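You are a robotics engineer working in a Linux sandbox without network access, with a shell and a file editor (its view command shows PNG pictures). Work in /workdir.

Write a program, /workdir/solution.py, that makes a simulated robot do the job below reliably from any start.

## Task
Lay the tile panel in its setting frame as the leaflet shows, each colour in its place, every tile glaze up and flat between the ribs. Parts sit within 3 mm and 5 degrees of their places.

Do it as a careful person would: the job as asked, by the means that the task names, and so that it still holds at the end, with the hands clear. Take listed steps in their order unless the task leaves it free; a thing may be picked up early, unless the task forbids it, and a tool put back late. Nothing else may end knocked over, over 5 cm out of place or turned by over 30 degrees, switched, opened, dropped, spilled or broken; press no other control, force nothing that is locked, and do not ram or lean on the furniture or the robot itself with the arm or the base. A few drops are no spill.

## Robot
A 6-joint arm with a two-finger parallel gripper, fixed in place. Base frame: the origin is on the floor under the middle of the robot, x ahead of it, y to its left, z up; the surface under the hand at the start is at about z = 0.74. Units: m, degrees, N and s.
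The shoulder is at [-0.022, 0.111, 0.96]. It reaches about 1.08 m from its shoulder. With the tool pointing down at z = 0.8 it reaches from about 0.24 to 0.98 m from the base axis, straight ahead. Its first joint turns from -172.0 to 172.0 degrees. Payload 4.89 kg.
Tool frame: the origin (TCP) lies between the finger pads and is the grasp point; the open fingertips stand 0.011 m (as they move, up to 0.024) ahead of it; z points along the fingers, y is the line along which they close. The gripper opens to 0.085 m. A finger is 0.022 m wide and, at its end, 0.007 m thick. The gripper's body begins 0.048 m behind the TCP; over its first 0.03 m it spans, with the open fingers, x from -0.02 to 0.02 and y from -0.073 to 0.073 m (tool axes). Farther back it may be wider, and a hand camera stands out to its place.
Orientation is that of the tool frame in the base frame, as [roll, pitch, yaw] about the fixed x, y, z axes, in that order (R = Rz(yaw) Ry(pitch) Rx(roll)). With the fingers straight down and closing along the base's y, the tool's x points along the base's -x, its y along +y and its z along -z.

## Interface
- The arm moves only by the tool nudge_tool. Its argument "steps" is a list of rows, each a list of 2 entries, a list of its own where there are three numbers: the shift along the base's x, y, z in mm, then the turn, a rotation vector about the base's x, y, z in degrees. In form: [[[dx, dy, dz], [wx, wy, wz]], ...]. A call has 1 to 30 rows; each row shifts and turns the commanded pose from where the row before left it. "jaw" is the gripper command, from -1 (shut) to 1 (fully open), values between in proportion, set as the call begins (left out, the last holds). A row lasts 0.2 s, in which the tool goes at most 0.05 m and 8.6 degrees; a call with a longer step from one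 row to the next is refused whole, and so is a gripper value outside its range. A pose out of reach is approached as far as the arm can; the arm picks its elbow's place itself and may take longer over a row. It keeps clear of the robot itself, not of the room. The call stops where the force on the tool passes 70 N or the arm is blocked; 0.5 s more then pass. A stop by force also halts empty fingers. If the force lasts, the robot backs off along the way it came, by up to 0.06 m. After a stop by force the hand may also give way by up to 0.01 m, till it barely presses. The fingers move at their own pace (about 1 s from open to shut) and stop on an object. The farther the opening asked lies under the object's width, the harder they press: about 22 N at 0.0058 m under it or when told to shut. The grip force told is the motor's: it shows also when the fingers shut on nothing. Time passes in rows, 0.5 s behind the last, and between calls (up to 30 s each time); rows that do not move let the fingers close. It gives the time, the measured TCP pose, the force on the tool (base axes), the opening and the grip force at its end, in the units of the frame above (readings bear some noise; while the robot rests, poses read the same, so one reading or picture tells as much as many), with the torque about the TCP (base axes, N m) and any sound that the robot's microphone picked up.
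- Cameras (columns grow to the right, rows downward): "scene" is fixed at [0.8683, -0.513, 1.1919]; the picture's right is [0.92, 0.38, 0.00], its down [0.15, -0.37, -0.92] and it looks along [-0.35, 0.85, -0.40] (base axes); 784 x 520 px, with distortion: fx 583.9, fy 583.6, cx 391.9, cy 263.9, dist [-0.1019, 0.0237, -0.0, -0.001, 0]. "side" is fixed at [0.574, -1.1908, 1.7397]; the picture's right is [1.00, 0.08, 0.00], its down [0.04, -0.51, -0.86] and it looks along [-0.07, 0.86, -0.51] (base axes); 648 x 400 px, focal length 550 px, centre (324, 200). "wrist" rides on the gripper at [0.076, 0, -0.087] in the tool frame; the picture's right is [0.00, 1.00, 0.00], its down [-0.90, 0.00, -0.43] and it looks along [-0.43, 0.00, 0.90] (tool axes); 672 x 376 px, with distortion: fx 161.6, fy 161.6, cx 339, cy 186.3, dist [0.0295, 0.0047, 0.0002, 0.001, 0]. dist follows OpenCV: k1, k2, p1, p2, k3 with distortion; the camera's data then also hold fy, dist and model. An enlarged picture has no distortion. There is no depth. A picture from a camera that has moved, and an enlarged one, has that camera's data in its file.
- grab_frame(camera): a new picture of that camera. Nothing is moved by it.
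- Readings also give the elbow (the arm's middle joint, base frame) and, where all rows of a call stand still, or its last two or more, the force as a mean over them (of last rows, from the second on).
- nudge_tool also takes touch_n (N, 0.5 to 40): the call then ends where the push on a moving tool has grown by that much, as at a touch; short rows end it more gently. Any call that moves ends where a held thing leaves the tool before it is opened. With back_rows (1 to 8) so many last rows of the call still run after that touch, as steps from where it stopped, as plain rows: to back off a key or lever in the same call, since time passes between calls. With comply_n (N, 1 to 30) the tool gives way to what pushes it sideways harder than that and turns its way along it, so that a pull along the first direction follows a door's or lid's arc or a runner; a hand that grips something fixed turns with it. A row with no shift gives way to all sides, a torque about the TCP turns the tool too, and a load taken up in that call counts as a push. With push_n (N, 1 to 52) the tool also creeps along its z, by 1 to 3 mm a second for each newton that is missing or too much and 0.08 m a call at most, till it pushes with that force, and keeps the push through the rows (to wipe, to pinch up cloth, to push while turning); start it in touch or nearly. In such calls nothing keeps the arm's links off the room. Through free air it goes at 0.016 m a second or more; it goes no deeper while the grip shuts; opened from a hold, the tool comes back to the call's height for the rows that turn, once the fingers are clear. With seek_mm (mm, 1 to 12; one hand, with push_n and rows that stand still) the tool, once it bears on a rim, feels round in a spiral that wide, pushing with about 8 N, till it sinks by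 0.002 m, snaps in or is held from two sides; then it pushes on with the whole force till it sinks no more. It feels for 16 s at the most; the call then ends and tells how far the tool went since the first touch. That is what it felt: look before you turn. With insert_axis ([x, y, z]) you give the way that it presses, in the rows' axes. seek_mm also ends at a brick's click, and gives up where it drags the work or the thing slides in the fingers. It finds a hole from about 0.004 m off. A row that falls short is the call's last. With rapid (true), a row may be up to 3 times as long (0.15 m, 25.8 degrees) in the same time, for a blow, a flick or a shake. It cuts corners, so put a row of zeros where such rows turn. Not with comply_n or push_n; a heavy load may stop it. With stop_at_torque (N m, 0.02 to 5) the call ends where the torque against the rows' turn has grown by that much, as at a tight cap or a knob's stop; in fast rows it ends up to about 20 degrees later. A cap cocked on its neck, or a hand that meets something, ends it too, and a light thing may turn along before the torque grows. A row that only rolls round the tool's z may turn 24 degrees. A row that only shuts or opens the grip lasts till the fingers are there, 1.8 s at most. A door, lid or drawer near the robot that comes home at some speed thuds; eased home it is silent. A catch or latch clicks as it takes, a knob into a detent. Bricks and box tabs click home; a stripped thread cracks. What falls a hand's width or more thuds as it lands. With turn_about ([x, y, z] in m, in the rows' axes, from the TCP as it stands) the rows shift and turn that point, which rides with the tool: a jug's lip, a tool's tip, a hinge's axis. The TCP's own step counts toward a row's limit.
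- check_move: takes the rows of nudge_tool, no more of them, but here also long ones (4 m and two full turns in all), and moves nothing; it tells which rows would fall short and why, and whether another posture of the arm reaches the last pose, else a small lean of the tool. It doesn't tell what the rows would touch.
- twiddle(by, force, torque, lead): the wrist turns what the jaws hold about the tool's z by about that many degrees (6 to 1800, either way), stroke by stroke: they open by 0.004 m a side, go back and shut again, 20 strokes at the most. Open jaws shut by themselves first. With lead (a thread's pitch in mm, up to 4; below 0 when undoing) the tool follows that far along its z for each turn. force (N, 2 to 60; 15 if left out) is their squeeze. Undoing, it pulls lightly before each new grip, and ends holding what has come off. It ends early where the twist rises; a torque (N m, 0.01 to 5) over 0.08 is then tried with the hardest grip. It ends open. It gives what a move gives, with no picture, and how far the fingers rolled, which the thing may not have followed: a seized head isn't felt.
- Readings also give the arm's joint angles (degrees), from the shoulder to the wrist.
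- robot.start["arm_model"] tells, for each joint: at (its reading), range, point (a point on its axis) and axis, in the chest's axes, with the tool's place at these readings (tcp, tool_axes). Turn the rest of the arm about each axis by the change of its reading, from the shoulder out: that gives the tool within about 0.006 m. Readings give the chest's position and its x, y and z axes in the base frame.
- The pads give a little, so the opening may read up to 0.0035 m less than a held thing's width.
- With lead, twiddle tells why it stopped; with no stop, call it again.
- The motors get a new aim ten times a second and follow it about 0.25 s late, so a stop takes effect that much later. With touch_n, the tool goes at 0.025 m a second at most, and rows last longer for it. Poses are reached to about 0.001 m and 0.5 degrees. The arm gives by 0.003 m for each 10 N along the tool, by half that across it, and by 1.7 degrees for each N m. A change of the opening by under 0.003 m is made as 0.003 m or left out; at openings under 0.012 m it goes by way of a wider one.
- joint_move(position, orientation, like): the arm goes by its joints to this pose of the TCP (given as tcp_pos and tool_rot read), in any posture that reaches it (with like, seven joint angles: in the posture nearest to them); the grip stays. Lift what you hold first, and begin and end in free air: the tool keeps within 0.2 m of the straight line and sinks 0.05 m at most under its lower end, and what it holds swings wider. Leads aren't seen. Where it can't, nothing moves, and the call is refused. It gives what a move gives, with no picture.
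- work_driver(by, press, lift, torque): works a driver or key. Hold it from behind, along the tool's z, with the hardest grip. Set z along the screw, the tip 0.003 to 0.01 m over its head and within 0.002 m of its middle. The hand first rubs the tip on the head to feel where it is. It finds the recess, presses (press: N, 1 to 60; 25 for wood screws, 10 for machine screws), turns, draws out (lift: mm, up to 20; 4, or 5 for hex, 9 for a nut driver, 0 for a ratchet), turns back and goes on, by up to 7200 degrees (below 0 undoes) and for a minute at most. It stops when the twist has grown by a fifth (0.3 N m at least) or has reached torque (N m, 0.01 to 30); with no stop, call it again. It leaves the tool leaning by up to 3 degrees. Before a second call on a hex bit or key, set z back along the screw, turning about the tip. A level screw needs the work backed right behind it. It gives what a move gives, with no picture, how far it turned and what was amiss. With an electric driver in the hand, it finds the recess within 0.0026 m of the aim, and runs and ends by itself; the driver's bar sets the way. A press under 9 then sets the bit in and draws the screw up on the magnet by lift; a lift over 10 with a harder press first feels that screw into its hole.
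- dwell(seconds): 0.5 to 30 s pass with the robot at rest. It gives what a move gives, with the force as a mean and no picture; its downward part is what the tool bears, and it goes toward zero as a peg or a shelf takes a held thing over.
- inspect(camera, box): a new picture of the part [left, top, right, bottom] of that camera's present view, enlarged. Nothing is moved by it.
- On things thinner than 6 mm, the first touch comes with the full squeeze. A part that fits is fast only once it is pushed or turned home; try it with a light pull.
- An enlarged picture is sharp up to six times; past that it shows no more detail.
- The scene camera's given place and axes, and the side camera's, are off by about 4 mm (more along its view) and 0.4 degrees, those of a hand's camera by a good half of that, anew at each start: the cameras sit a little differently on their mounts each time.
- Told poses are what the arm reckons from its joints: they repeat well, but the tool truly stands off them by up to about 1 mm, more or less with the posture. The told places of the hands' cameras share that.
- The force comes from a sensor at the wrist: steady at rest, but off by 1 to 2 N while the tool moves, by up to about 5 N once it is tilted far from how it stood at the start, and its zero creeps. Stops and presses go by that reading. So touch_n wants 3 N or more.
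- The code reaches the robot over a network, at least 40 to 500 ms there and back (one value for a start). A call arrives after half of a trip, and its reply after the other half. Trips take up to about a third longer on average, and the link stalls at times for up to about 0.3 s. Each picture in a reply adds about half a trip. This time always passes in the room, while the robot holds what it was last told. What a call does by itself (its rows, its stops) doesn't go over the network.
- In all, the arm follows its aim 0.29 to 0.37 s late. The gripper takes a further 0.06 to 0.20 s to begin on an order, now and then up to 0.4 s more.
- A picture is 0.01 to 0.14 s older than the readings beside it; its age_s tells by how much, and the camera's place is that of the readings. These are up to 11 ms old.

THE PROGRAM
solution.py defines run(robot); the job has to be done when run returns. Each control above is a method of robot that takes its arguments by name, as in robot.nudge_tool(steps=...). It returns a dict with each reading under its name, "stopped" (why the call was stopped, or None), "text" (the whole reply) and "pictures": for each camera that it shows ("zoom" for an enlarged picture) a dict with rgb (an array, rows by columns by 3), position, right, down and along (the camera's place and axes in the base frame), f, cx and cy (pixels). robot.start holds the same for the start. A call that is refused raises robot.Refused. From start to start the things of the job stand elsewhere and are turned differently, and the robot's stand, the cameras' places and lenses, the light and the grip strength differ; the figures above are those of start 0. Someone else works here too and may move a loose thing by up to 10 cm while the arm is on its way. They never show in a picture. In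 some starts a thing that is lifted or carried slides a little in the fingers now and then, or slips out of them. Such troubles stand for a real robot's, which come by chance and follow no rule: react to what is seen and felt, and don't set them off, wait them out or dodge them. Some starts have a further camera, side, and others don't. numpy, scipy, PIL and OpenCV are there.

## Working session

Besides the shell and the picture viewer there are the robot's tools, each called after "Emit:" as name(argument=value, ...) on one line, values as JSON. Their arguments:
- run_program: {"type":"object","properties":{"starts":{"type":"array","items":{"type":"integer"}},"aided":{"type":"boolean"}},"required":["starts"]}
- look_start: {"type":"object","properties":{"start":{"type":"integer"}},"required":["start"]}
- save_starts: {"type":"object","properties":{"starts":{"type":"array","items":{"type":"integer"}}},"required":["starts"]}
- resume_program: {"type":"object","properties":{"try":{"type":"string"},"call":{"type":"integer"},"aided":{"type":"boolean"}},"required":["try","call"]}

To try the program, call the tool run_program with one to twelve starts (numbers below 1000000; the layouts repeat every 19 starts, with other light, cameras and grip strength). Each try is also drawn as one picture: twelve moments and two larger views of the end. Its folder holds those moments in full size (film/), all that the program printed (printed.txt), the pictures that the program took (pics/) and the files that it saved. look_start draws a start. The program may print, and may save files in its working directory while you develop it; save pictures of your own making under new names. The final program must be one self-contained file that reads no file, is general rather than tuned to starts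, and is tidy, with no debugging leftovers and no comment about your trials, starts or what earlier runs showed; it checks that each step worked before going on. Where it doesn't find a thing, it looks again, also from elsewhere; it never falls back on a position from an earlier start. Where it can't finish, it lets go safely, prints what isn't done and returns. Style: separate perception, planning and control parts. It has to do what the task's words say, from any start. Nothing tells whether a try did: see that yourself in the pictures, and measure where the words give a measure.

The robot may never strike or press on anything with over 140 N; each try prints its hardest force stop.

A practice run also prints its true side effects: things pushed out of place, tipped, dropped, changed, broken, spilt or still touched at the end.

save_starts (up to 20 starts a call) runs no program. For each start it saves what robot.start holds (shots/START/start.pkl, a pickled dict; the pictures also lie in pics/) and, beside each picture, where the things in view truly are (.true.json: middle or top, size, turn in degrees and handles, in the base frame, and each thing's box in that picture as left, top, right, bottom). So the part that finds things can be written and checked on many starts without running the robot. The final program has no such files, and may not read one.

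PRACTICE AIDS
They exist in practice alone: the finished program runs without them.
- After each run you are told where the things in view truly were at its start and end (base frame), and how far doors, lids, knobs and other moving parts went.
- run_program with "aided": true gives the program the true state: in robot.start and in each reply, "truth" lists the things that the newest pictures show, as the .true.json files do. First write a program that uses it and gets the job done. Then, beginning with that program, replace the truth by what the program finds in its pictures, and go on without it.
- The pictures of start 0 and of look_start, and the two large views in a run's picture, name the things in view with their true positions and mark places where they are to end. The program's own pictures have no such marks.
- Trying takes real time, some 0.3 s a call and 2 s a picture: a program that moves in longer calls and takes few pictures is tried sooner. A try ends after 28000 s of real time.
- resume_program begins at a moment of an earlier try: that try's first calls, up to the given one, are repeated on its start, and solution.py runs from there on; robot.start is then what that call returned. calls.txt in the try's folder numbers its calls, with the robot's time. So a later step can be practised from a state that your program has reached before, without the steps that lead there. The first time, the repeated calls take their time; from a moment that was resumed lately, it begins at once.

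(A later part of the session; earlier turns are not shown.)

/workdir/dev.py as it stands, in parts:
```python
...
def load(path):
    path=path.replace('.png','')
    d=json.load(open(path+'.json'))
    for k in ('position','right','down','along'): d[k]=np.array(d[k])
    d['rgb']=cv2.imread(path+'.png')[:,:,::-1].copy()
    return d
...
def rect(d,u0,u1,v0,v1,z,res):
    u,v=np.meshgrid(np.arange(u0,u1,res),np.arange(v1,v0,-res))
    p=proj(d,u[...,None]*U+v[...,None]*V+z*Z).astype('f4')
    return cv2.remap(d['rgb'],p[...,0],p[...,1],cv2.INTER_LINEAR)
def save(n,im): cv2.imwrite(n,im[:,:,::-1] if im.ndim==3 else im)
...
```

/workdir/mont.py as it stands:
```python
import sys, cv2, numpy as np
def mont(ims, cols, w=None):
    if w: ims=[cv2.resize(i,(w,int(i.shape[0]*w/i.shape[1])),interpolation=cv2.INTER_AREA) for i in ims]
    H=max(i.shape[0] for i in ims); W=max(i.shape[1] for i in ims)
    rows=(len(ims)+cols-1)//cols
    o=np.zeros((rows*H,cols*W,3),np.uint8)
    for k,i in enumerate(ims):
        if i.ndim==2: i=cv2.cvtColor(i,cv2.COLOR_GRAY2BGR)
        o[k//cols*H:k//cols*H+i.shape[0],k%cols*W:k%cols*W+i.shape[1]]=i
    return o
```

View /workdir/v/a.jpg

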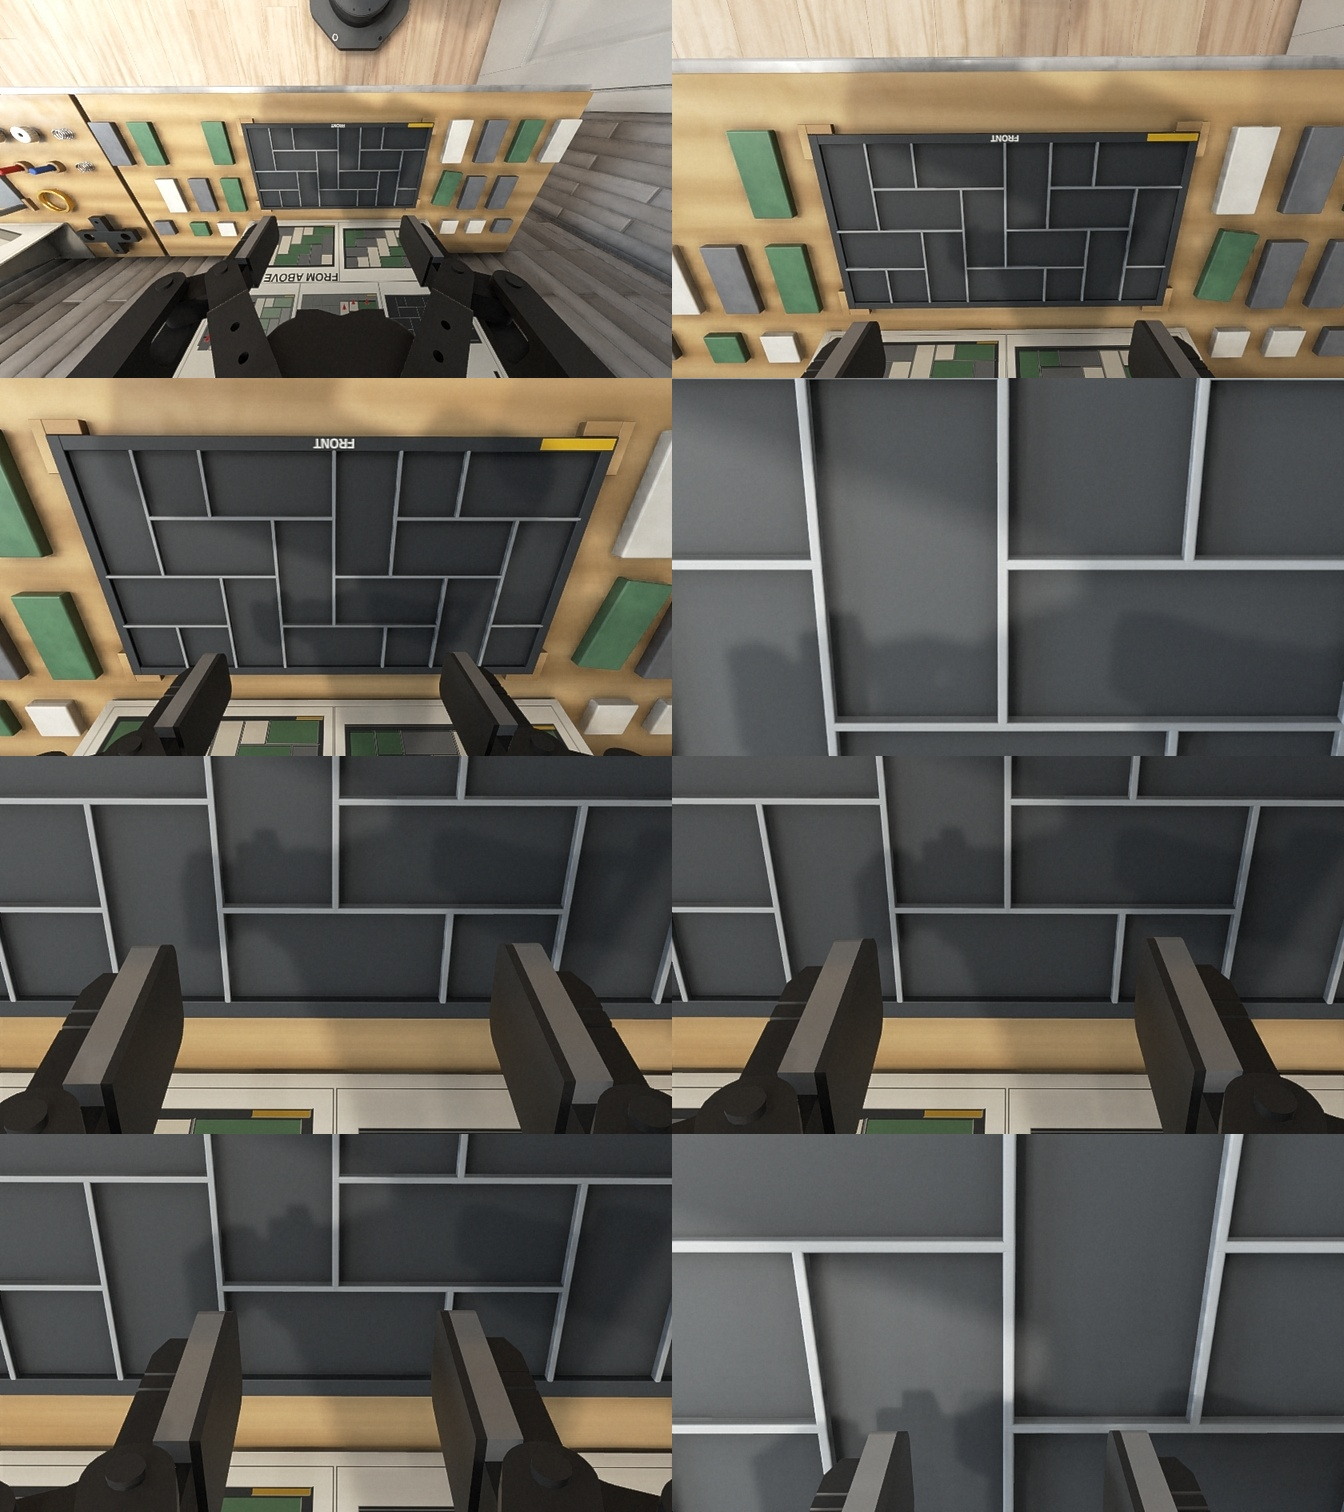

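View /workdir/v/b.jpg

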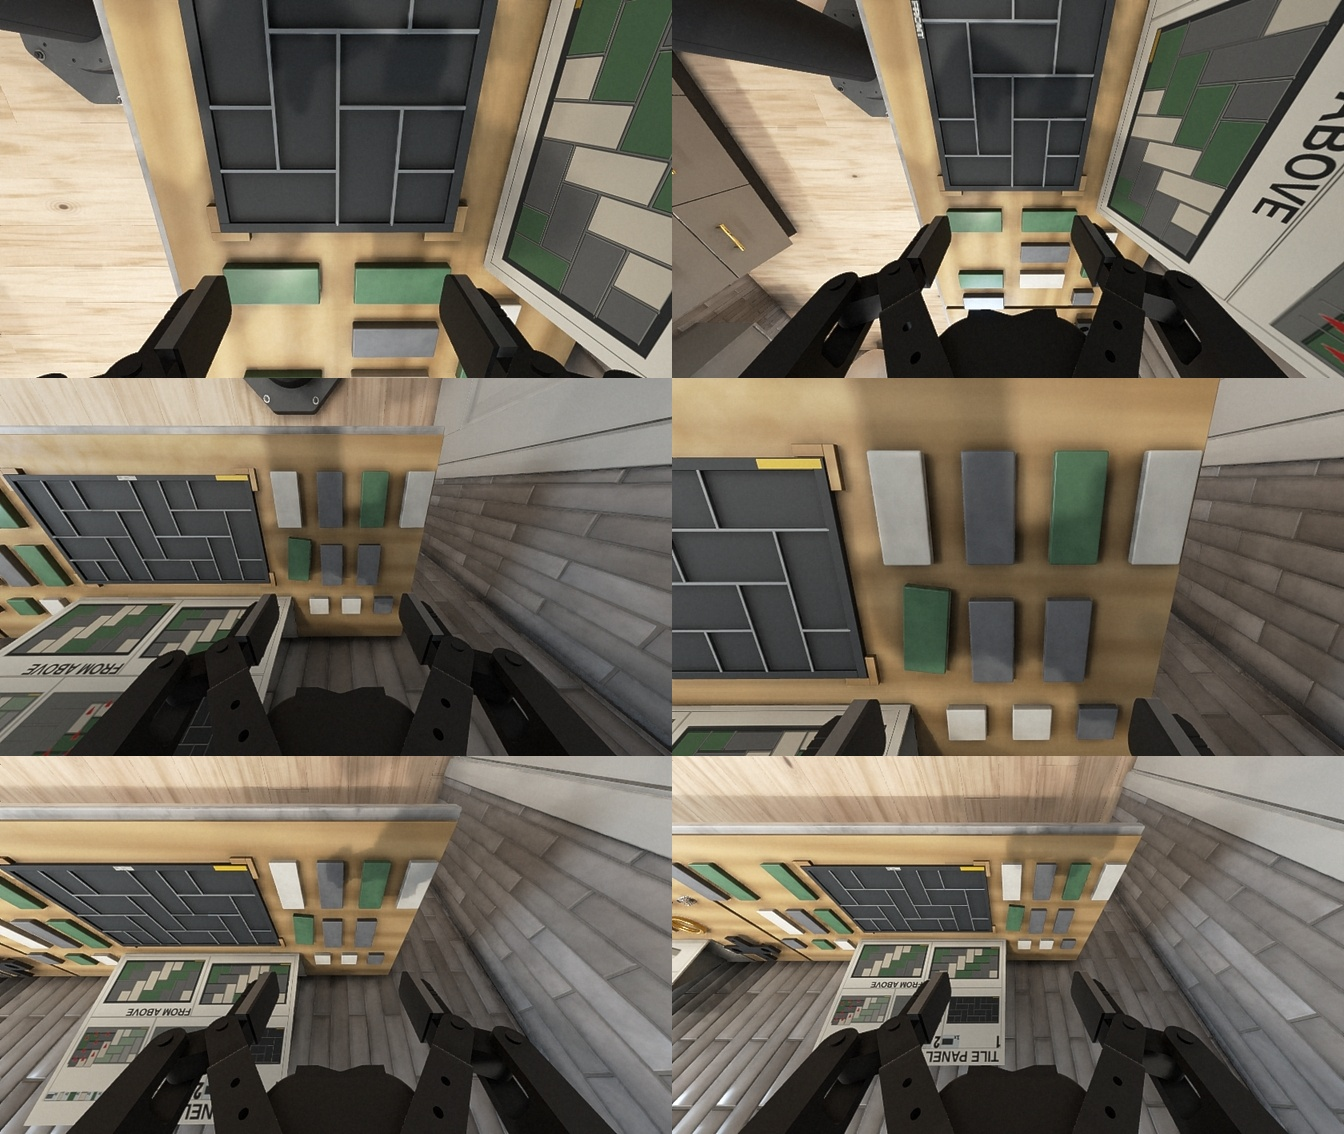

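```bash
cd /workdir
cat > xlib.py <<'E'
import numpy as np, json, pickle
from scipy.spatial.transform import Rotation as Rot
np.set_printoptions(precision=4,suppress=True,linewidth=200)
U=np.array([1,-1,0])/2**.5; V=np.array([1,1,0])/2**.5; Z=np.array([0,0,1.])
def P(u,v,z): return u*U+v*V+z*Z
def uv(p): p=np.asarray(p); return np.array([p@U,p@V,p[2]])
def down(psi,tilt=0):
    c,s=np.cos(np.radians(psi)),np.sin(np.radians(psi))
    x=np.array([c,s,0]); z=np.array([0,0,-1.]); R=np.c_[x,np.cross(z,x),z]
    return R@Rot.from_euler('y',tilt,degrees=True).as_matrix()
class A:
    def __init__(s,robot): s.r=robot; s.take(robot.start); s.log=[]; s.cp=s.p.copy(); s.cR=s.R.copy()
    def take(s,r):
        s.last=r; s.p=np.array(r['tcp_pos']); s.R=Rot.from_euler('xyz',r['tool_rot'],degrees=True).as_matrix(); return r
    def go(s,p,R=None,step=.04,rest=0,**k):
        R=s.cR if R is None else R
        d=np.array(p)-s.cp; w=Rot.from_matrix(R@s.cR.T).as_rotvec(degrees=True)
        n=int(max(1,np.ceil(np.linalg.norm(d)/step),np.ceil(np.linalg.norm(w)/8)))
        r=s.take(s.r.nudge_tool(steps=[[(d/n*1000).tolist(),(w/n).tolist()]]*n+[[[0,0,0],[0,0,0]]]*rest,**k))
        if r['stopped']:
            e=d/max(np.linalg.norm(d),1e-9); s.cp=s.cp+e*((s.p-s.cp)@e)
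        else: s.cp=np.array(p,float)
        s.cR=R
        return r
    def rel(s,d,**k): return s.go(s.cp+np.array(d)/1000,**k)
    def jaw(s,w,n=3):
        return s.take(s.r.nudge_tool(steps=[[[0,0,0],[0,0,0]]]*n,jaw=float(np.clip(w/.085*2-1,-1,1))))
    def zoom(s,box,cam='wrist'):
        r=s.r.inspect(camera=cam,box=box); s.log.append({k:v for k,v in r.items() if k not in('pictures','text')}); return r
    def err(s): return uv(s.p-s.cp)*1000, Rot.from_matrix(s.R@s.cR.T).as_rotvec(degrees=True)
    def show(s,t=''):
        r=s.last; e=s.err(); print(t,'uv',uv(s.p),'err',e[0].round(1),e[1].round(1),'F',r['wrist_force'],'w',r['grip_width'],r['finger_force'],(r['stopped'] or '')[:30],'t',r['clock'])
E
cat > solution.py <<'E'
import sys; sys.path.insert(0,'/workdir')
from xlib import *
def run(robot):
    a=A(robot); a.jaw(.038)
    a.go(P(.104,.56,.9),down(225)); a.show('over')
    for psi in (225,135,315):
        for u in (-.03,.104,.24):
            for v in (.56,.64):
                a.go(P(u,v,.80),down(psi)); a.show(f'{psi}'); a.zoom([190,50,490,218])
    a.go(P(.104,.60,.80),down(225)); a.show('c')
    for i in range(3): a.take(robot.dwell(seconds=.5)); a.show('dwell')
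    for i in range(7):
        a.go(P(.104+.0002*i,.60,.81)); a.go(P(.104+.0002*i,.60,.80),down(225+.1*i)); a.show(f'off{i}')
    for i in range(5):
        a.go(P(.104+.0002*i,.60,.81)); a.go(P(.104+.0002*i,.60,.80),down(225+.1*i),step=.001); a.show(f'slow{i}')
    for i in range(8):
        a.go(P(.104,.60+.0003*i,.80),down(225)); a.show(f'side{i}')
    for i in range(8):
        a.go(P(.104,.60,.80),down(225+.15*i)); a.show(f'yaw{i}')
    a.go(P(.104,.55,.95),down(225))
    a.zoom([240,40,420,200],'scene'); a.zoom([260,70,380,170],'side')
    a.go(P(.104,.55,.95),down(135)); a.jaw(.05)
    a.zoom([240,40,420,200],'scene'); a.zoom([260,70,380,170],'side')
    pickle.dump(a.log,open('log.pkl','wb'))
    print(robot.check_move(steps=[[[600,0,-150],[0,0,0]]]))
    print(robot.check_move(steps=[[[100,0,-150],[0,0,0]]]))
E
```

```text
(no output)
```

Emit:
run_program(starts=[0])

```text
start 0: the program ran to its end; ended at 97 s after 91 calls; force stops 0; side effects: none; picture: runs/004_start0/film.png
truly, at the start (base frame, m): green long tile middle [0.365, 0.549, 0.754], turned -142.0 degrees; grey long tile middle [0.254, 0.52, 0.754], turned 45.0 degrees; white square tile middle [0.368, 0.688, 0.754], turned 45.0 degrees; green long tile middle [0.713, 0.06, 0.754], turned 45.0 degrees; grey long tile middle [0.76, 0.014, 0.754], turned 45.0 degrees; white square tile middle [0.789, 0.267, 0.754], turned 45.0 degrees; green long tile middle [0.207, 0.566, 0.754], turned 45.0 degrees; grey square tile middle [0.889, 0.161, 0.754], turned 136.0 degrees; white long tile middle [0.16, 0.613, 0.754], turned 45.0 degrees; green long tile middle [0.62, 0.154, 0.754], turned 45.0 degrees; grey long tile middle [0.745, 0.185, 0.754], turned 45.0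 degrees; white long tile middle [0.791, 0.138, 0.754], turned 45.0 degrees; grey long tile middle [0.332, 0.598, 0.754], turned 45.0 degrees; white long tile middle [0.3, 0.473, 0.754], turned 45.0 degrees; green square tile middle [0.835, 0.221, 0.754], turned 45.0 degrees; grey long tile middle [0.285, 0.644, 0.754], turned 45.0 degrees
truly, at the end (base frame, m): green long tile middle [0.365, 0.549, 0.754], turned -142.0 degrees; grey long tile middle [0.254, 0.52, 0.754], turned 45.0 degrees; white square tile middle [0.368, 0.688, 0.754], turned 45.0 degrees; green long tile middle [0.713, 0.06, 0.754], turned 45.0 degrees; grey long tile middle [0.76, 0.014, 0.754], turned 45.0 degrees; white square tile middle [0.789, 0.267, 0.754], turned 45.0 degrees; green long tile middle [0.207, 0.566, 0.754], turned 45.0 degrees; grey square tile middle [0.889, 0.161, 0.754], turned 136.0 degrees; white long tile middle [0.16, 0.613, 0.754], turned 45.0 degrees; green long tile middle [0.62, 0.154, 0.754], turned 45.0 degrees; grey long tile middle [0.745, 0.185, 0.754], turned 45.0 degrees; white long tile middle [0.791, 0.138, 0.754], turned 45.0 degrees; grey long tile middle [0.332, 0.598, 0.754], turned 45.0 degrees; white long tile middle [0.3, 0.473, 0.754], turned 45.0 degrees; green square tile middle [0.835, 0.221, 0.754], turned 45.0 degrees; grey long tile middle [0.285, 0.644, 0.754], turned 45.0 degrees
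0.7  0.7] [-0.1 -0.2  0.1] F [0.1, -0.2, 0.4] w 0.0375 0.1  t 67.2
slow3 uv [0.1034 0.5996 0.8003] err [-1.2 -0.4  0.3] [-0.1 -0.2 -0. ] F [-0.4, 0.1, 0.2] w 0.0375 0.1  t 70.9
slow4 uv [0.1033 0.5993 0.8008] err [-1.5 -0.7  0.8] [-0.1 -0.2 -0.1] F [-0.2, 0.0, 0.6] w 0.0375 0.0  t 74.7
side0 uv [0.1022 0.5998 0.8009] err [-1.8 -0.2  0.9] [-0.1 -0.2  0.3] F [-0.1, 0.2, 0.3] w 0.0375 0.1  t 75.7
side1 uv [0.1024 0.5998 0.8009] err [-1.6 -0.5  0.9] [-0.1 -0.2  0.3] F [0.1, 0.0, 0.5] w 0.0375 0.1  t 76.6
side2 uv [0.1024 0.5998 0.8009] err [-1.6 -0.8  0.9] [-0.1 -0.2  0.3] F [-0.2, 0.3, 0.4] w 0.0375 0.1  t 77.5
side3 uv [0.1024 0.5998 0.8009] err [-1.6 -1.1  0.9] [-0.1 -0.2  0.3] F [-0.3, 0.3, 0.2] w 0.0375 0.1  t 78.4
side4 uv [0.1024 0.5998 0.8009] err [-1.6 -1.4  0.9] [-0.1 -0.2  0.3] F [-0.3, 0.2, 0.4] w 0.0375 0.0  t 79.3
side5 uv [0.103  0.6007 0.8007] err [-1.  -0.8  0.7] [-0.1 -0.2  0.3] F [-0.2, -0.1, 0.4] w 0.0375 0.1  t 80.2
side6 uv [0.103  0.6007 0.8008] err [-1.  -1.1  0.8] [-0.1 -0.2  0.3] F [-0.2, 0.0, 0.2] w 0.0375 0.1  t 81.1
side7 uv [0.1018 0.601  0.8007] err [-2.2 -1.1  0.7] [-0.1 -0.2  0.3] F [-0.1, 0.1, 0.5] w 0.0375 0.1  t 82.0
yaw0 uv [0.1024 0.5995 0.8007] err [-1.6 -0.5  0.7] [-0.1 -0.2  0.3] F [-0.4, 0.2, 0.1] w 0.0375 0.2  t 82.9
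yaw1 uv [0.1023 0.5994 0.8007] err [-1.7 -0.6  0.7] [-0.1 -0.2  0.1] F [0.0, 0.3, 0.1] w 0.0375 0.1  t 83.8
yaw2 uv [0.1023 0.5994 0.8007] err [-1.7 -0.6  0.7] [-0.1 -0.2 -0. ] F [-0.2, 0.2, 0.1] w 0.0375 0.0  t 84.7
yaw3 uv [0.1023 0.5994 0.8007] err [-1.7 -0.6  0.7] [-0.1 -0.2  0.3] F [-0.2, 0.1, 0.2] w 0.0375 0.1  t 85.7
yaw4 uv [0.1023 0.5994 0.8007] err [-1.7 -0.6  0.7] [-0.1 -0.2  0.2] F [0.0, 0.4, -0.2] w 0.0375 0.0  t 86.5
yaw5 uv [0.1023 0.5994 0.8007] err [-1.7 -0.6  0.7] [-0.1 -0.2  0. ] F [-0.1, 0.3, 0.0] w 0.0375 0.0  t 87.4
yaw6 uv [0.1023 0.5994 0.8007] err [-1.7 -0.6  0.7] [-0.1 -0.2 -0.1] F [0.1, 0.3, 0.2] w 0.0375 0.1  t 88.3
yaw7 uv [0.1023 0.5994 0.8007] err [-1.7 -0.6  0.7] [-0.1 -0.2  0.2] F [0.1, 0.1, 0.1] w 0.0375 0.1  t 89.2
{'stopped': None, 'text': 'would fall short: row 1 (row 1: joint 3 at its end (1 is at the shoulder); short by 0.142 m and 0.0 degrees; no clear posture reaches the last pose from here)', 'would fall short': 'row 1 (row 1: joint 3 at its end (1 is at the shoulder); short by 0.142 m and 0.0 degrees; no clear posture reaches the last pose from here)', 'pictures': {}}
{'stopped': None, 'text': 'every row is in reach', 'every row is in reach': '', 'pictures': {}}
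```

```bash
cd /workdir; cat runs/004_start0/printed.txt | sed 's/ F .*//' | cut -c1-900; python3 -c "
from dev import *
fs=sorted(glob.glob('runs/004_start0/pics/*zoom.png')); print(len(fs))
cv2.imwrite('v/a.jpg',mont([cv2.imread(f) for f in fs[-4:]],2))"
```

```text
over uv [0.1041 0.5599 0.8994] err [ 0.1 -0.1 -0.6] [0.1 0.1 0. ]
225 uv [-0.0303  0.5598  0.7993] err [-0.3 -0.2 -0.7] [0.1 0.1 0. ]
225 uv [-0.03    0.6398  0.7994] err [ 0.  -0.2 -0.6] [-0.1  0.2 -0. ]
225 uv [0.1039 0.5594 0.8005] err [-0.1 -0.6  0.5] [0.3 0.1 0. ]
225 uv [0.1034 0.64   0.7994] err [-0.6  0.  -0.6] [-0.1  0.2 -0. ]
225 uv [0.2397 0.5596 0.8002] err [-0.3 -0.4  0.2] [ 0.2  0.1 -0.1]
225 uv [0.2395 0.64   0.8001] err [-0.5  0.   0.1] [0.1 0.1 0. ]
135 uv [-0.0305  0.5601  0.8   ] err [-0.5  0.1  0. ] [ 0.2 -0.1 -0. ]
135 uv [-0.0307  0.6401  0.7995] err [-0.7  0.1 -0.5] [-0.   0.1  0.2]
135 uv [0.1037 0.5599 0.7993] err [-0.3 -0.1 -0.7] [0.4 0.  0.2]
135 uv [0.1034 0.6405 0.799 ] err [-0.6  0.5 -1. ] [0.1 0.2 0.2]
135 uv [0.2403 0.5605 0.8002] err [0.3 0.5 0.2] [0.4 0.  0.2]
135 uv [0.2396 0.6402 0.7996] err [-0.4  0.2 -0.4] [0.1 0.1 0.2]
315 uv [-0.0301  0.559   0.8   ] err [-0.1 -1.   0. ] [-0.1 -0.1  0. ]
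315 uv [-0.0297  0.6392  0.7993] err [ 0.3 -0.8 -0.7] [-0.   0.1  0. ]
315 uv [0.1036 0.5587 0.7999] err [-0.4 -1.3 -0.1] [ 0.4  0.1 -0. ]
315 uv [0.1031 0.6395 0.7991] err [-0.9 -0.5 -0.9] [-0.   0.1  0. ]
315 uv [0.2398 0.5585 0.8002] err [-0.2 -1.5  0.2] [ 0.3  0.  -0. ]
315 uv [0.2389 0.6395 0.7994] err [-1.1 -0.5 -0.6] [-0.   0.1  0. ]
c uv [0.1029 0.5993 0.8001] err [-1.1 -0.7  0.1] [-0.1 -0.4  0.2]
dwell uv [0.1031 0.5993 0.8   ] err [-0.9 -0.7  0. ] [ 0.  -0.3  0.3]
dwell uv [0.1031 0.5993 0.8   ] err [-0.9 -0.7  0. ] [ 0.  -0.3  0.3]
dwell uv [0.1031 0.5993 0.8   ] err [-0.9 -0.7  0. ] [ 0.  -0.3  0.3]
off0 uv [0.103  0.5993 0.7999] err [-1.  -0.7 -0.1] [ 0.  -0.3  0.3]
off1 uv [0.103  0.5993 0.8   ] err [-1.2 -0.7  0. ] [ 0.  -0.3  0.2]
off2 uv [0.103  0.5993 0.8001] err [-1.4 -0.7  0.1] [ 0.  -0.3  0.1]
off3 uv [0.1028 0.5993 0.8004] err [-1.8 -0.7  0.4] [ 0.  -0.3 -0. ]
off4 uv [0.103  0.5995 0.8   ] err [-1.8 -0.5  0. ] [ 0.  -0.3 -0.1]
off5 uv [0.1033 0.5993 0.7996] err [-1.7 -0.7 -0.4] [-0.1 -0.2  0.2]
off6 uv [0.1034 0.5995 0.7995] err [-1.8 -0.5 -0.5] [-0.1 -0.2  0.2]
slow0 uv [0.1023 0.5996 0.7997] err [-1.7 -0.4 -0.3] [-0.1 -0.2  0.3]
slow1 uv [0.1024 0.5999 0.8002] err [-1.8 -0.1  0.2] [-0.1 -0.2  0.2]
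slow2 uv [0.1034 0.5993 0.8007] err [-1.  -0.7  0.7] [-0.1 -0.2  0.1]
slow3 uv [0.1034 0.5996 0.8003] err [-1.2 -0.4  0.3] [-0.1 -0.2 -0. ]
slow4 uv [0.1033 0.5993 0.8008] err [-1.5 -0.7  0.8] [-0.1 -0.2 -0.1]
side0 uv [0.1022 0.5998 0.8009] err [-1.8 -0.2  0.9] [-0.1 -0.2  0.3]
side1 uv [0.1024 0.5998 0.8009] err [-1.6 -0.5  0.9] [-0.1 -0.2  0.3]
side2 uv [0.1024 0.5998 0.8009] err [-1.6 -0.8  0.9] [-0.1 -0.2  0.3]
side3 uv [0.1024 0.5998 0.8009] err [-1.6 -1.1  0.9] [-0.1 -0.2  0.3]
side4 uv [0.1024 0.5998 0.8009] err [-1.6 -1.4  0.9] [-0.1 -0.2  0.3]
side5 uv [0.103  0.6007 0.8007] err [-1.  -0.8  0.7] [-0.1 -0.2  0.3]
side6 uv [0.103  0.6007 0.8008] err [-1.  -1.1  0.8] [-0.1 -0.2  0.3]
side7 uv [0.1018 0.601  0.8007] err [-2.2 -1.1  0.7] [-0.1 -0.2  0.3]
yaw0 uv [0.1024 0.5995 0.8007] err [-1.6 -0.5  0.7] [-0.1 -0.2  0.3]
yaw1 uv [0.1023 0.5994 0.8007] err [-1.7 -0.6  0.7] [-0.1 -0.2  0.1]
yaw2 uv [0.1023 0.5994 0.8007] err [-1.7 -0.6  0.7] [-0.1 -0.2 -0. ]
yaw3 uv [0.1023 0.5994 0.8007] err [-1.7 -0.6  0.7] [-0.1 -0.2  0.3]
yaw4 uv [0.1023 0.5994 0.8007] err [-1.7 -0.6  0.7] [-0.1 -0.2  0.2]
yaw5 uv [0.1023 0.5994 0.8007] err [-1.7 -0.6  0.7] [-0.1 -0.2  0. ]
yaw6 uv [0.1023 0.5994 0.8007] err [-1.7 -0.6  0.7] [-0.1 -0.2 -0.1]
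yaw7 uv [0.1023 0.5994 0.8007] err [-1.7 -0.6  0.7] [-0.1 -0.2  0.2]
{'stopped': None, 'text': 'would fall short: row 1 (row 1: joint 3 at its end (1 is at the shoulder); short by 0.142 m and 0.0 degrees; no clear posture reaches the last pose from here)', 'would fall short': 'row 1 (row 1: joint 3 at its end (1 is at the shoulder); short by 0.142 m and 0.0 degrees; no clear posture reaches the last pose from here)', 'pictures': {}}
{'stopped': None, 'text': 'every row is in reach', 'every row is in reach': '', 'pictures': {}}
22
```

View /workdir/v/a.jpg

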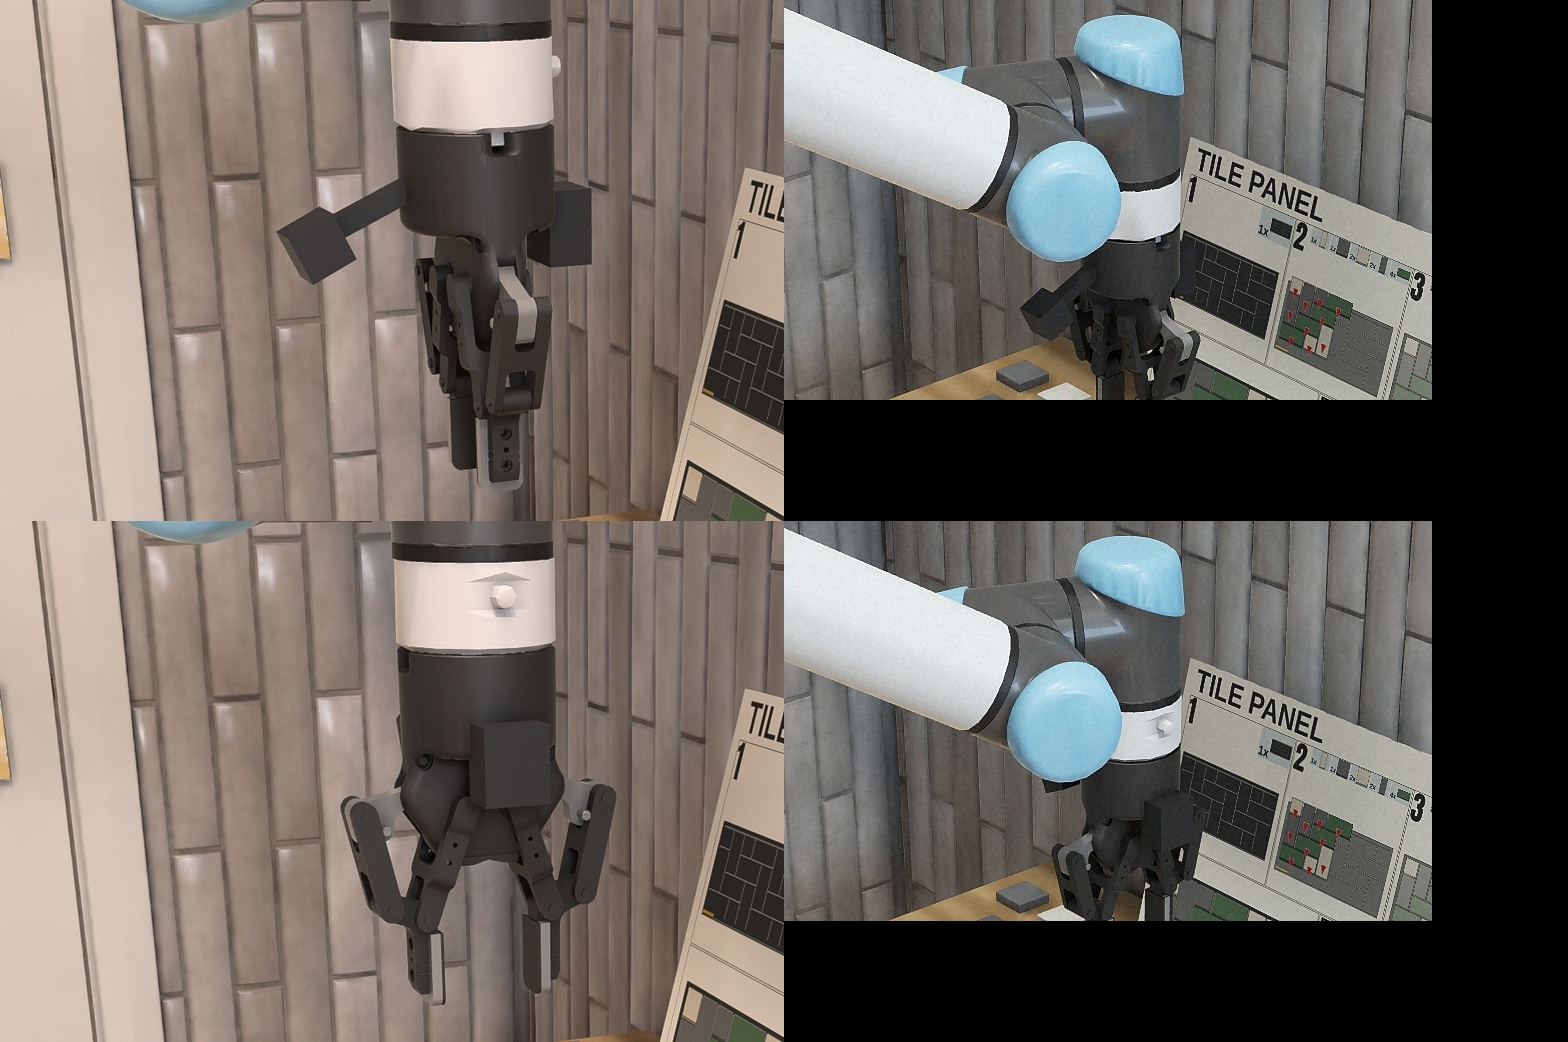

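```bash
cd /workdir
cat > solution.py <<'E'
import sys; sys.path.insert(0,'/workdir')
from xlib import *
def run(robot):
    a=A(robot); a.jaw(.038)
    def sh(t):
        e=a.err(); print(t,e[0].round(1),e[1].round(2),a.last['joint angles'],a.last['clock'])
    T=P(.104,.60,.80)
    a.go(P(.104,.56,.9),down(225)); sh('over')
    for i in range(4):
        a.go(P(.0,.56,.82)); sh('A'); a.go(T); sh('  T')
    for i in range(3):
        a.go(P(.0,.56,.82),down(135)); sh('Ar'); a.go(T,down(225)); sh('  T')
    for i in range(3):
        a.go(P(.0,.56,.82),down(135),rest=3); sh('Ar rest'); a.go(T,down(225),rest=3); sh('  T')
    rng=np.random.default_rng(0)
    for name,off,dy in (('big',P(.005,.005,.005),2),('small',P(.002,.002,.002),.8),('u',P(.003,0,.0),1)):
      for i in range(6):
        t=T+P(*rng.uniform(-.001,.001,2),0); y=225+rng.uniform(-.5,.5)
        a.go(t+off,down(y+dy)); a.go(t,down(y)); sh(name)
    for i in range(6):
        t=T+P(*rng.uniform(-.001,.001,2),0); y=225+rng.uniform(-.5,.5)
        d=t-a.cp; o=P(.004,.004,.004); w=(y-225)-np.degrees(Rot.from_matrix(a.cR@down(225).T).as_rotvec()[2])
        a.take(robot.nudge_tool(steps=[[((d+o)*1000).tolist(),[0,0,w+1.5]],[[0,0,0],[0,0,0]],[(-o*1000).tolist(),[0,0,-1.5]]])); a.cp=t; a.cR=down(y); sh('onecall')
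        a.rel([0,0,-10]); sh('   down'); a.rel([0,0,10]); sh('   up')
E
```

```text
(no output)
```

Emit:
run_program(starts=[0])

```text
start 0: the program ran to its end; ended at 109 s after 76 calls; force stops 0; side effects: none; picture: runs/005_start0/film.png
truly, at the start (base frame, m): green long tile middle [0.365, 0.549, 0.754], turned -142.0 degrees; grey long tile middle [0.254, 0.52, 0.754], turned 45.0 degrees; white square tile middle [0.368, 0.688, 0.754], turned 45.0 degrees; green long tile middle [0.713, 0.06, 0.754], turned 45.0 degrees; grey long tile middle [0.76, 0.014, 0.754], turned 45.0 degrees; white square tile middle [0.789, 0.267, 0.754], turned 45.0 degrees; green long tile middle [0.207, 0.566, 0.754], turned 45.0 degrees; grey square tile middle [0.889, 0.161, 0.754], turned 136.0 degrees; white long tile middle [0.16, 0.613, 0.754], turned 45.0 degrees; green long tile middle [0.62, 0.154, 0.754], turned 45.0 degrees; grey long tile middle [0.745, 0.185, 0.754], turned 45.0 degrees; white long tile middle [0.791, 0.138, 0.754], turned 45.0 degrees; grey long tile middle [0.332, 0.598, 0.754], turned 45.0 degrees; white long tile middle [0.3, 0.473, 0.754], turned 45.0 degrees; green square tile middle [0.835, 0.221, 0.754], turned 45.0 degrees; grey long tile middle [0.285, 0.644, 0.754], turned 45.0 degrees
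truly, at the end (base frame, m): green long tile middle [0.365, 0.549, 0.754], turned -142.0 degrees; grey long tile middle [0.254, 0.52, 0.754], turned 45.0 degrees; white square tile middle [0.368, 0.688, 0.754], turned 45.0 degrees; green long tile middle [0.713, 0.06, 0.754], turned 45.0 degrees; grey long tile middle [0.76, 0.014, 0.754], turned 45.0 degrees; white square tile middle [0.789, 0.267, 0.754], turned 45.0 degrees; green long tile middle [0.207, 0.566, 0.754], turned 45.0 degrees; grey square tile middle [0.889, 0.161, 0.754], turned 136.0 degrees; white long tile middle [0.16, 0.613, 0.754], turned 45.0 degrees; green long tile middle [0.62, 0.154, 0.754], turned 45.0 degrees; grey long tile middle [0.745, 0.185, 0.754], turned 45.0 degrees; white long tile middle [0.791, 0.138, 0.754], turned 45.0 degrees; grey long tile middle [0.332, 0.598, 0.754], turned 45.0 degrees; white long tile middle [0.3, 0.473, 0.754], turned 45.0 degrees; green square tile middle [0.835, 0.221, 0.754], turned 45.0 degrees; grey long tile middle [0.285, 0.644, 0.754], turned 45.0 degrees
0.21 0.2 ] [24.8, 26.6, 0.0, 112.8, 139.4, 89.9, -20.9] 73.7
small [ 0.7  0.1 -0.3] [0.07 0.21 0.05] [24.6, 26.7, 0.0, 112.7, 139.3, 89.9, -20.6] 75.6
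small [ 0.2  0.1 -0.2] [0.07 0.21 0.06] [24.8, 26.6, 0.0, 112.9, 139.4, 89.9, -19.9] 77.4
small [ 0.1 -0.1 -0.4] [0.07 0.21 0.19] [24.8, 26.6, 0.0, 112.9, 139.4, 89.9, -20.3] 79.2
u [ 1.1  0.1 -0.4] [0.07 0.21 0.27] [24.8, 26.7, 0.0, 112.7, 139.3, 89.9, -20.9] 81.0
u [ 0.6 -0.2 -0.1] [0.07 0.21 0.18] [24.8, 26.6, 0.0, 112.9, 139.4, 89.9, -20.2] 82.8
u [ 0.2  0.2 -0.1] [0.07 0.21 0.11] [24.8, 26.6, 0.0, 112.9, 139.4, 89.9, -20.3] 84.6
u [ 0.8 -0.   0. ] [0.14 0.14 0.18] [24.7, 26.6, 0.0, 113.0, 139.4, 89.9, -20.7] 86.4
u [ 0.2  0.7 -0.1] [0.14 0.14 0.01] [24.9, 26.7, 0.0, 112.7, 139.3, 89.9, -20.4] 88.2
u [ 1.   0.1 -0.1] [0.14 0.14 0.24] [24.8, 26.7, 0.0, 112.7, 139.3, 89.9, -20.0] 90.0
onecall [ 0.5 -0.  -0.5] [0.14 0.14 0.15] [24.8, 26.5, 0.0, 113.0, 139.5, 89.8, -20.3] 91.3
   down [0.3 0.2 0.2] [0.07 0.21 0.15] [24.8, 27.6, 0.0, 113.3, 140.7, 89.8, -20.3] 92.2
   up [ 0.1  0.  -0.1] [0.14 0.14 0.15] [24.8, 26.5, 0.0, 113.0, 139.5, 89.8, -20.3] 93.1
onecall [ 0.7  0.1 -0.5] [0.14 0.14 0.05] [24.7, 26.6, 0.0, 112.9, 139.5, 89.8, -19.9] 94.5
   down [ 0.5  0.2 -0.3] [0.07 0.21 0.05] [24.7, 27.7, 0.0, 113.2, 140.8, 89.8, -20.0] 95.4
   up [ 0.5  0.  -0.7] [0.14 0.14 0.05] [24.6, 26.6, 0.0, 112.9, 139.5, 89.8, -20.0] 96.3
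onecall [0.3 0.6 0.1] [ 0.07  0.21 -0.09] [24.8, 26.6, 0.0, 112.9, 139.3, 89.8, -19.7] 97.6
   down [0.4 0.2 0.2] [ 0.14  0.28 -0.09] [24.7, 27.7, 0.0, 113.2, 140.7, 89.8, -19.7] 98.5
   up [ 0.3 -0.1 -0.4] [ 0.14  0.14 -0.09] [24.7, 26.6, 0.0, 113.0, 139.4, 89.8, -19.7] 99.5
onecall [ 0.3 -0.  -0.4] [0.14 0.14 0.23] [24.7, 26.6, 0.0, 112.9, 139.4, 89.8, -20.7] 100.8
   down [ 0.6  0.1 -0.1] [0.14 0.28 0.23] [24.7, 27.7, 0.0, 113.2, 140.7, 89.8, -20.7] 101.7
   up [ 0.3 -0.  -0.3] [0.21 0.21 0.23] [24.7, 26.6, 0.0, 112.9, 139.4, 89.8, -20.7] 102.6
onecall [ 0.7 -0.3 -0.2] [0.14 0.28 0.03] [24.8, 26.7, 0.0, 112.7, 139.3, 89.8, -20.1] 103.9
   down [ 0.6 -0.2 -0.4] [0.14 0.28 0.03] [24.8, 27.8, 0.0, 113.0, 140.6, 89.8, -20.1] 104.8
   up [ 0.8 -0.3 -0.5] [0.21 0.21 0.03] [24.8, 26.7, 0.0, 112.8, 139.3, 89.8, -20.1] 105.9
onecall [ 0.5 -0.3 -0.5] [0.14 0.28 0.17] [24.8, 26.6, 0.0, 112.9, 139.4, 89.8, -20.8] 107.2
   down [ 0.4 -0.3 -0.2] [0.14 0.28 0.17] [24.8, 27.7, 0.0, 113.1, 140.7, 89.8, -20.8] 108.1
   up [ 0.2 -0.4 -0.5] [0.21 0.21 0.17] [24.8, 26.6, 0.0, 112.9, 139.4, 89.8, -20.8] 109.0
```

```bash
cd /workdir; head -42 runs/005_start0/printed.txt
```

```text
over [ 0.1 -0.1 -0.6] [0.07 0.07 0.  ] [23.3, 12.1, 0.0, 114.5, 126.6, 89.9, -21.7] 3.9
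A [-0.4 -0.  -0.5] [-0.  -0.  -0.1] [34.8, 20.2, 0.0, 119.1, 139.3, 90.0, -10.2] 5.4
  T [-0.2 -0.2 -0.9] [ 0.14  0.14 -0.1 ] [24.8, 26.7, 0.0, 112.9, 139.5, 89.8, -20.1] 6.8
A [-0.1 -0.3 -0.4] [-0.   -0.14 -0.1 ] [34.8, 20.1, 0.0, 119.3, 139.5, 90.1, -10.2] 8.1
  T [ 0.5 -0.1 -0.1] [ 0.14  0.14 -0.1 ] [24.7, 26.6, 0.0, 112.9, 139.4, 89.8, -20.2] 9.5
A [-0.3  0.2  0. ] [-0. -0.  0.] [34.7, 20.1, 0.0, 119.2, 139.3, 90.0, -10.2] 11.0
  T [ 0.8 -0.7 -0.7] [ 0.14  0.28 -0.  ] [24.7, 26.6, 0.0, 112.9, 139.4, 89.8, -20.3] 12.3
A [ 0.1 -0.5 -0.2] [-0.   -0.14 -0.1 ] [34.7, 20.0, 0.0, 119.4, 139.5, 90.1, -10.2] 13.6
  T [-1. -0.  0.] [ 0.07  0.07 -0.1 ] [24.9, 26.5, 0.0, 113.0, 139.5, 89.9, -20.0] 15.7
Ar [ 0.1 -0.2  0.2] [ 0.   -0.14  0.3 ] [34.8, 20.0, 0.0, 119.3, 139.4, 90.1, 79.5] 19.7
  T [ 0.2  0.1 -0.5] [0.14 0.14 0.1 ] [24.8, 26.6, 0.0, 112.9, 139.4, 89.8, -20.3] 22.8
Ar [-0.1 -0.1 -0.2] [-0.07 -0.21  0.1 ] [34.8, 20.1, 0.0, 119.3, 139.5, 90.2, 79.7] 25.9
  T [ 0.2 -0.4 -0.4] [0.07 0.21 0.1 ] [24.8, 26.6, 0.0, 112.9, 139.3, 89.9, -20.4] 29.0
Ar [0.1 0.1 0.5] [-0.07 -0.07  0.1 ] [34.8, 20.1, 0.0, 119.1, 139.2, 90.1, 79.7] 32.1
  T [ 0.2  0.1 -0.1] [ 0.28 -0.14  0.1 ] [24.8, 26.6, 0.0, 113.1, 139.9, 89.8, -20.3] 35.2
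Ar rest [-0.   0.2  0.2] [-0.07  0.07  0.1 ] [34.8, 20.1, 0.0, 119.1, 139.1, 90.1, 79.6] 38.9
  T [ 0.1  0.3 -0.3] [-0.14 -0.14  0.  ] [24.9, 26.7, 0.0, 112.9, 139.6, 90.2, -20.1] 42.6
Ar rest [-0.1 -0.   0. ] [ 0.07 -0.21  0.2 ] [34.7, 20.1, 0.0, 119.3, 139.5, 90.0, 79.6] 46.3
  T [ 0.  -0.4 -0.3] [0.14 0.14 0.  ] [24.8, 26.6, 0.0, 112.9, 139.4, 89.9, -20.2] 50.0
Ar rest [-0.1 -0.1 -0.1] [-0.21 -0.07 -0.1 ] [34.9, 20.1, 0.0, 119.2, 139.2, 90.2, 79.9] 53.7
  T [ 0.2  0.2 -0.7] [0.28 0.14 0.1 ] [24.7, 26.6, 0.0, 112.9, 139.5, 89.7, -20.4] 57.4
big [ 0.   0.4 -0.6] [0.21 0.21 0.06] [24.7, 26.6, 0.0, 112.9, 139.5, 89.8, -19.9] 59.2
big [ 0.1  0.1 -0.4] [0.21 0.21 0.09] [24.9, 26.7, 0.0, 112.8, 139.4, 89.8, -20.6] 61.0
big [-0.1  0.   0. ] [ 0.21  0.21 -0.04] [24.8, 26.6, 0.0, 112.8, 139.3, 89.7, -20.2] 62.8
big [ 0.3  0.1 -0.7] [ 0.21  0.21 -0.  ] [24.7, 26.7, 0.0, 112.8, 139.5, 89.7, -19.8] 64.6
big [0.3 0.2 0.1] [0.21 0.21 0.27] [24.6, 26.5, 0.0, 113.0, 139.4, 89.7, -20.8] 66.5
big [-0.5 -0.  -0.4] [-0.28 -0.    0.06] [25.1, 26.7, 0.0, 112.7, 139.3, 90.2, -20.0] 68.3
small [ 0.2  0.3 -0.5] [-0.28  0.    0.07] [25.0, 26.7, 0.0, 112.7, 139.3, 90.2, -19.6] 70.1
small [ 0.5  0.1 -0.3] [0.07 0.21 0.25] [24.8, 26.7, 0.0, 112.8, 139.3, 89.9, -20.6] 71.9
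small [ 0.4  0.4 -0.2] [0.07 0.21 0.2 ] [24.8, 26.6, 0.0, 112.8, 139.4, 89.9, -20.9] 73.7
small [ 0.7  0.1 -0.3] [0.07 0.21 0.05] [24.6, 26.7, 0.0, 112.7, 139.3, 89.9, -20.6] 75.6
small [ 0.2  0.1 -0.2] [0.07 0.21 0.06] [24.8, 26.6, 0.0, 112.9, 139.4, 89.9, -19.9] 77.4
small [ 0.1 -0.1 -0.4] [0.07 0.21 0.19] [24.8, 26.6, 0.0, 112.9, 139.4, 89.9, -20.3] 79.2
u [ 1.1  0.1 -0.4] [0.07 0.21 0.27] [24.8, 26.7, 0.0, 112.7, 139.3, 89.9, -20.9] 81.0
u [ 0.6 -0.2 -0.1] [0.07 0.21 0.18] [24.8, 26.6, 0.0, 112.9, 139.4, 89.9, -20.2] 82.8
u [ 0.2  0.2 -0.1] [0.07 0.21 0.11] [24.8, 26.6, 0.0, 112.9, 139.4, 89.9, -20.3] 84.6
u [ 0.8 -0.   0. ] [0.14 0.14 0.18] [24.7, 26.6, 0.0, 113.0, 139.4, 89.9, -20.7] 86.4
u [ 0.2  0.7 -0.1] [0.14 0.14 0.01] [24.9, 26.7, 0.0, 112.7, 139.3, 89.9, -20.4] 88.2
u [ 1.   0.1 -0.1] [0.14 0.14 0.24] [24.8, 26.7, 0.0, 112.7, 139.3, 89.9, -20.0] 90.0
onecall [ 0.5 -0.  -0.5] [0.14 0.14 0.15] [24.8, 26.5, 0.0, 113.0, 139.5, 89.8, -20.3] 91.3
   down [0.3 0.2 0.2] [0.07 0.21 0.15] [24.8, 27.6, 0.0, 113.3, 140.7, 89.8, -20.3] 92.2
   up [ 0.1  0.  -0.1] [0.14 0.14 0.15] [24.8, 26.5, 0.0, 113.0, 139.5, 89.8, -20.3] 93.1
```

```bash
cd /workdir
python3 -c "
from dev import *
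fs=sorted(glob.glob('runs/004_start0/pics/*zoom.png'))
d=load(fs[0]); print(d['f'],uv(d['position']))
a=rect(d,-.085,.065,.495,.595,.758,.0002)
d=load(fs[11]); print(uv(d['position']))
b=rect(d,.15,.30,.60,.70,.758,.0002)
save('v/a.png',np.hstack([a,b]))
d=load('runs/003_start0/pics/'+sorted(__import__('os').listdir('runs/003_start0/pics'))[11]); print(d['f'])
"; ls runs/003_start0/pics | head -14
```

```text
369.8 [-0.0313  0.4839  0.8858]
[0.1629 0.6399 0.8861]
294.8
000_scene.json
000_scene.png
000_side.json
000_side.png
000_wrist.json
000_wrist.png
002_zoom.json
002_zoom.png
003_zoom.json
003_zoom.png
005_zoom.json
005_zoom.png
006_zoom.json
006_zoom.png
```

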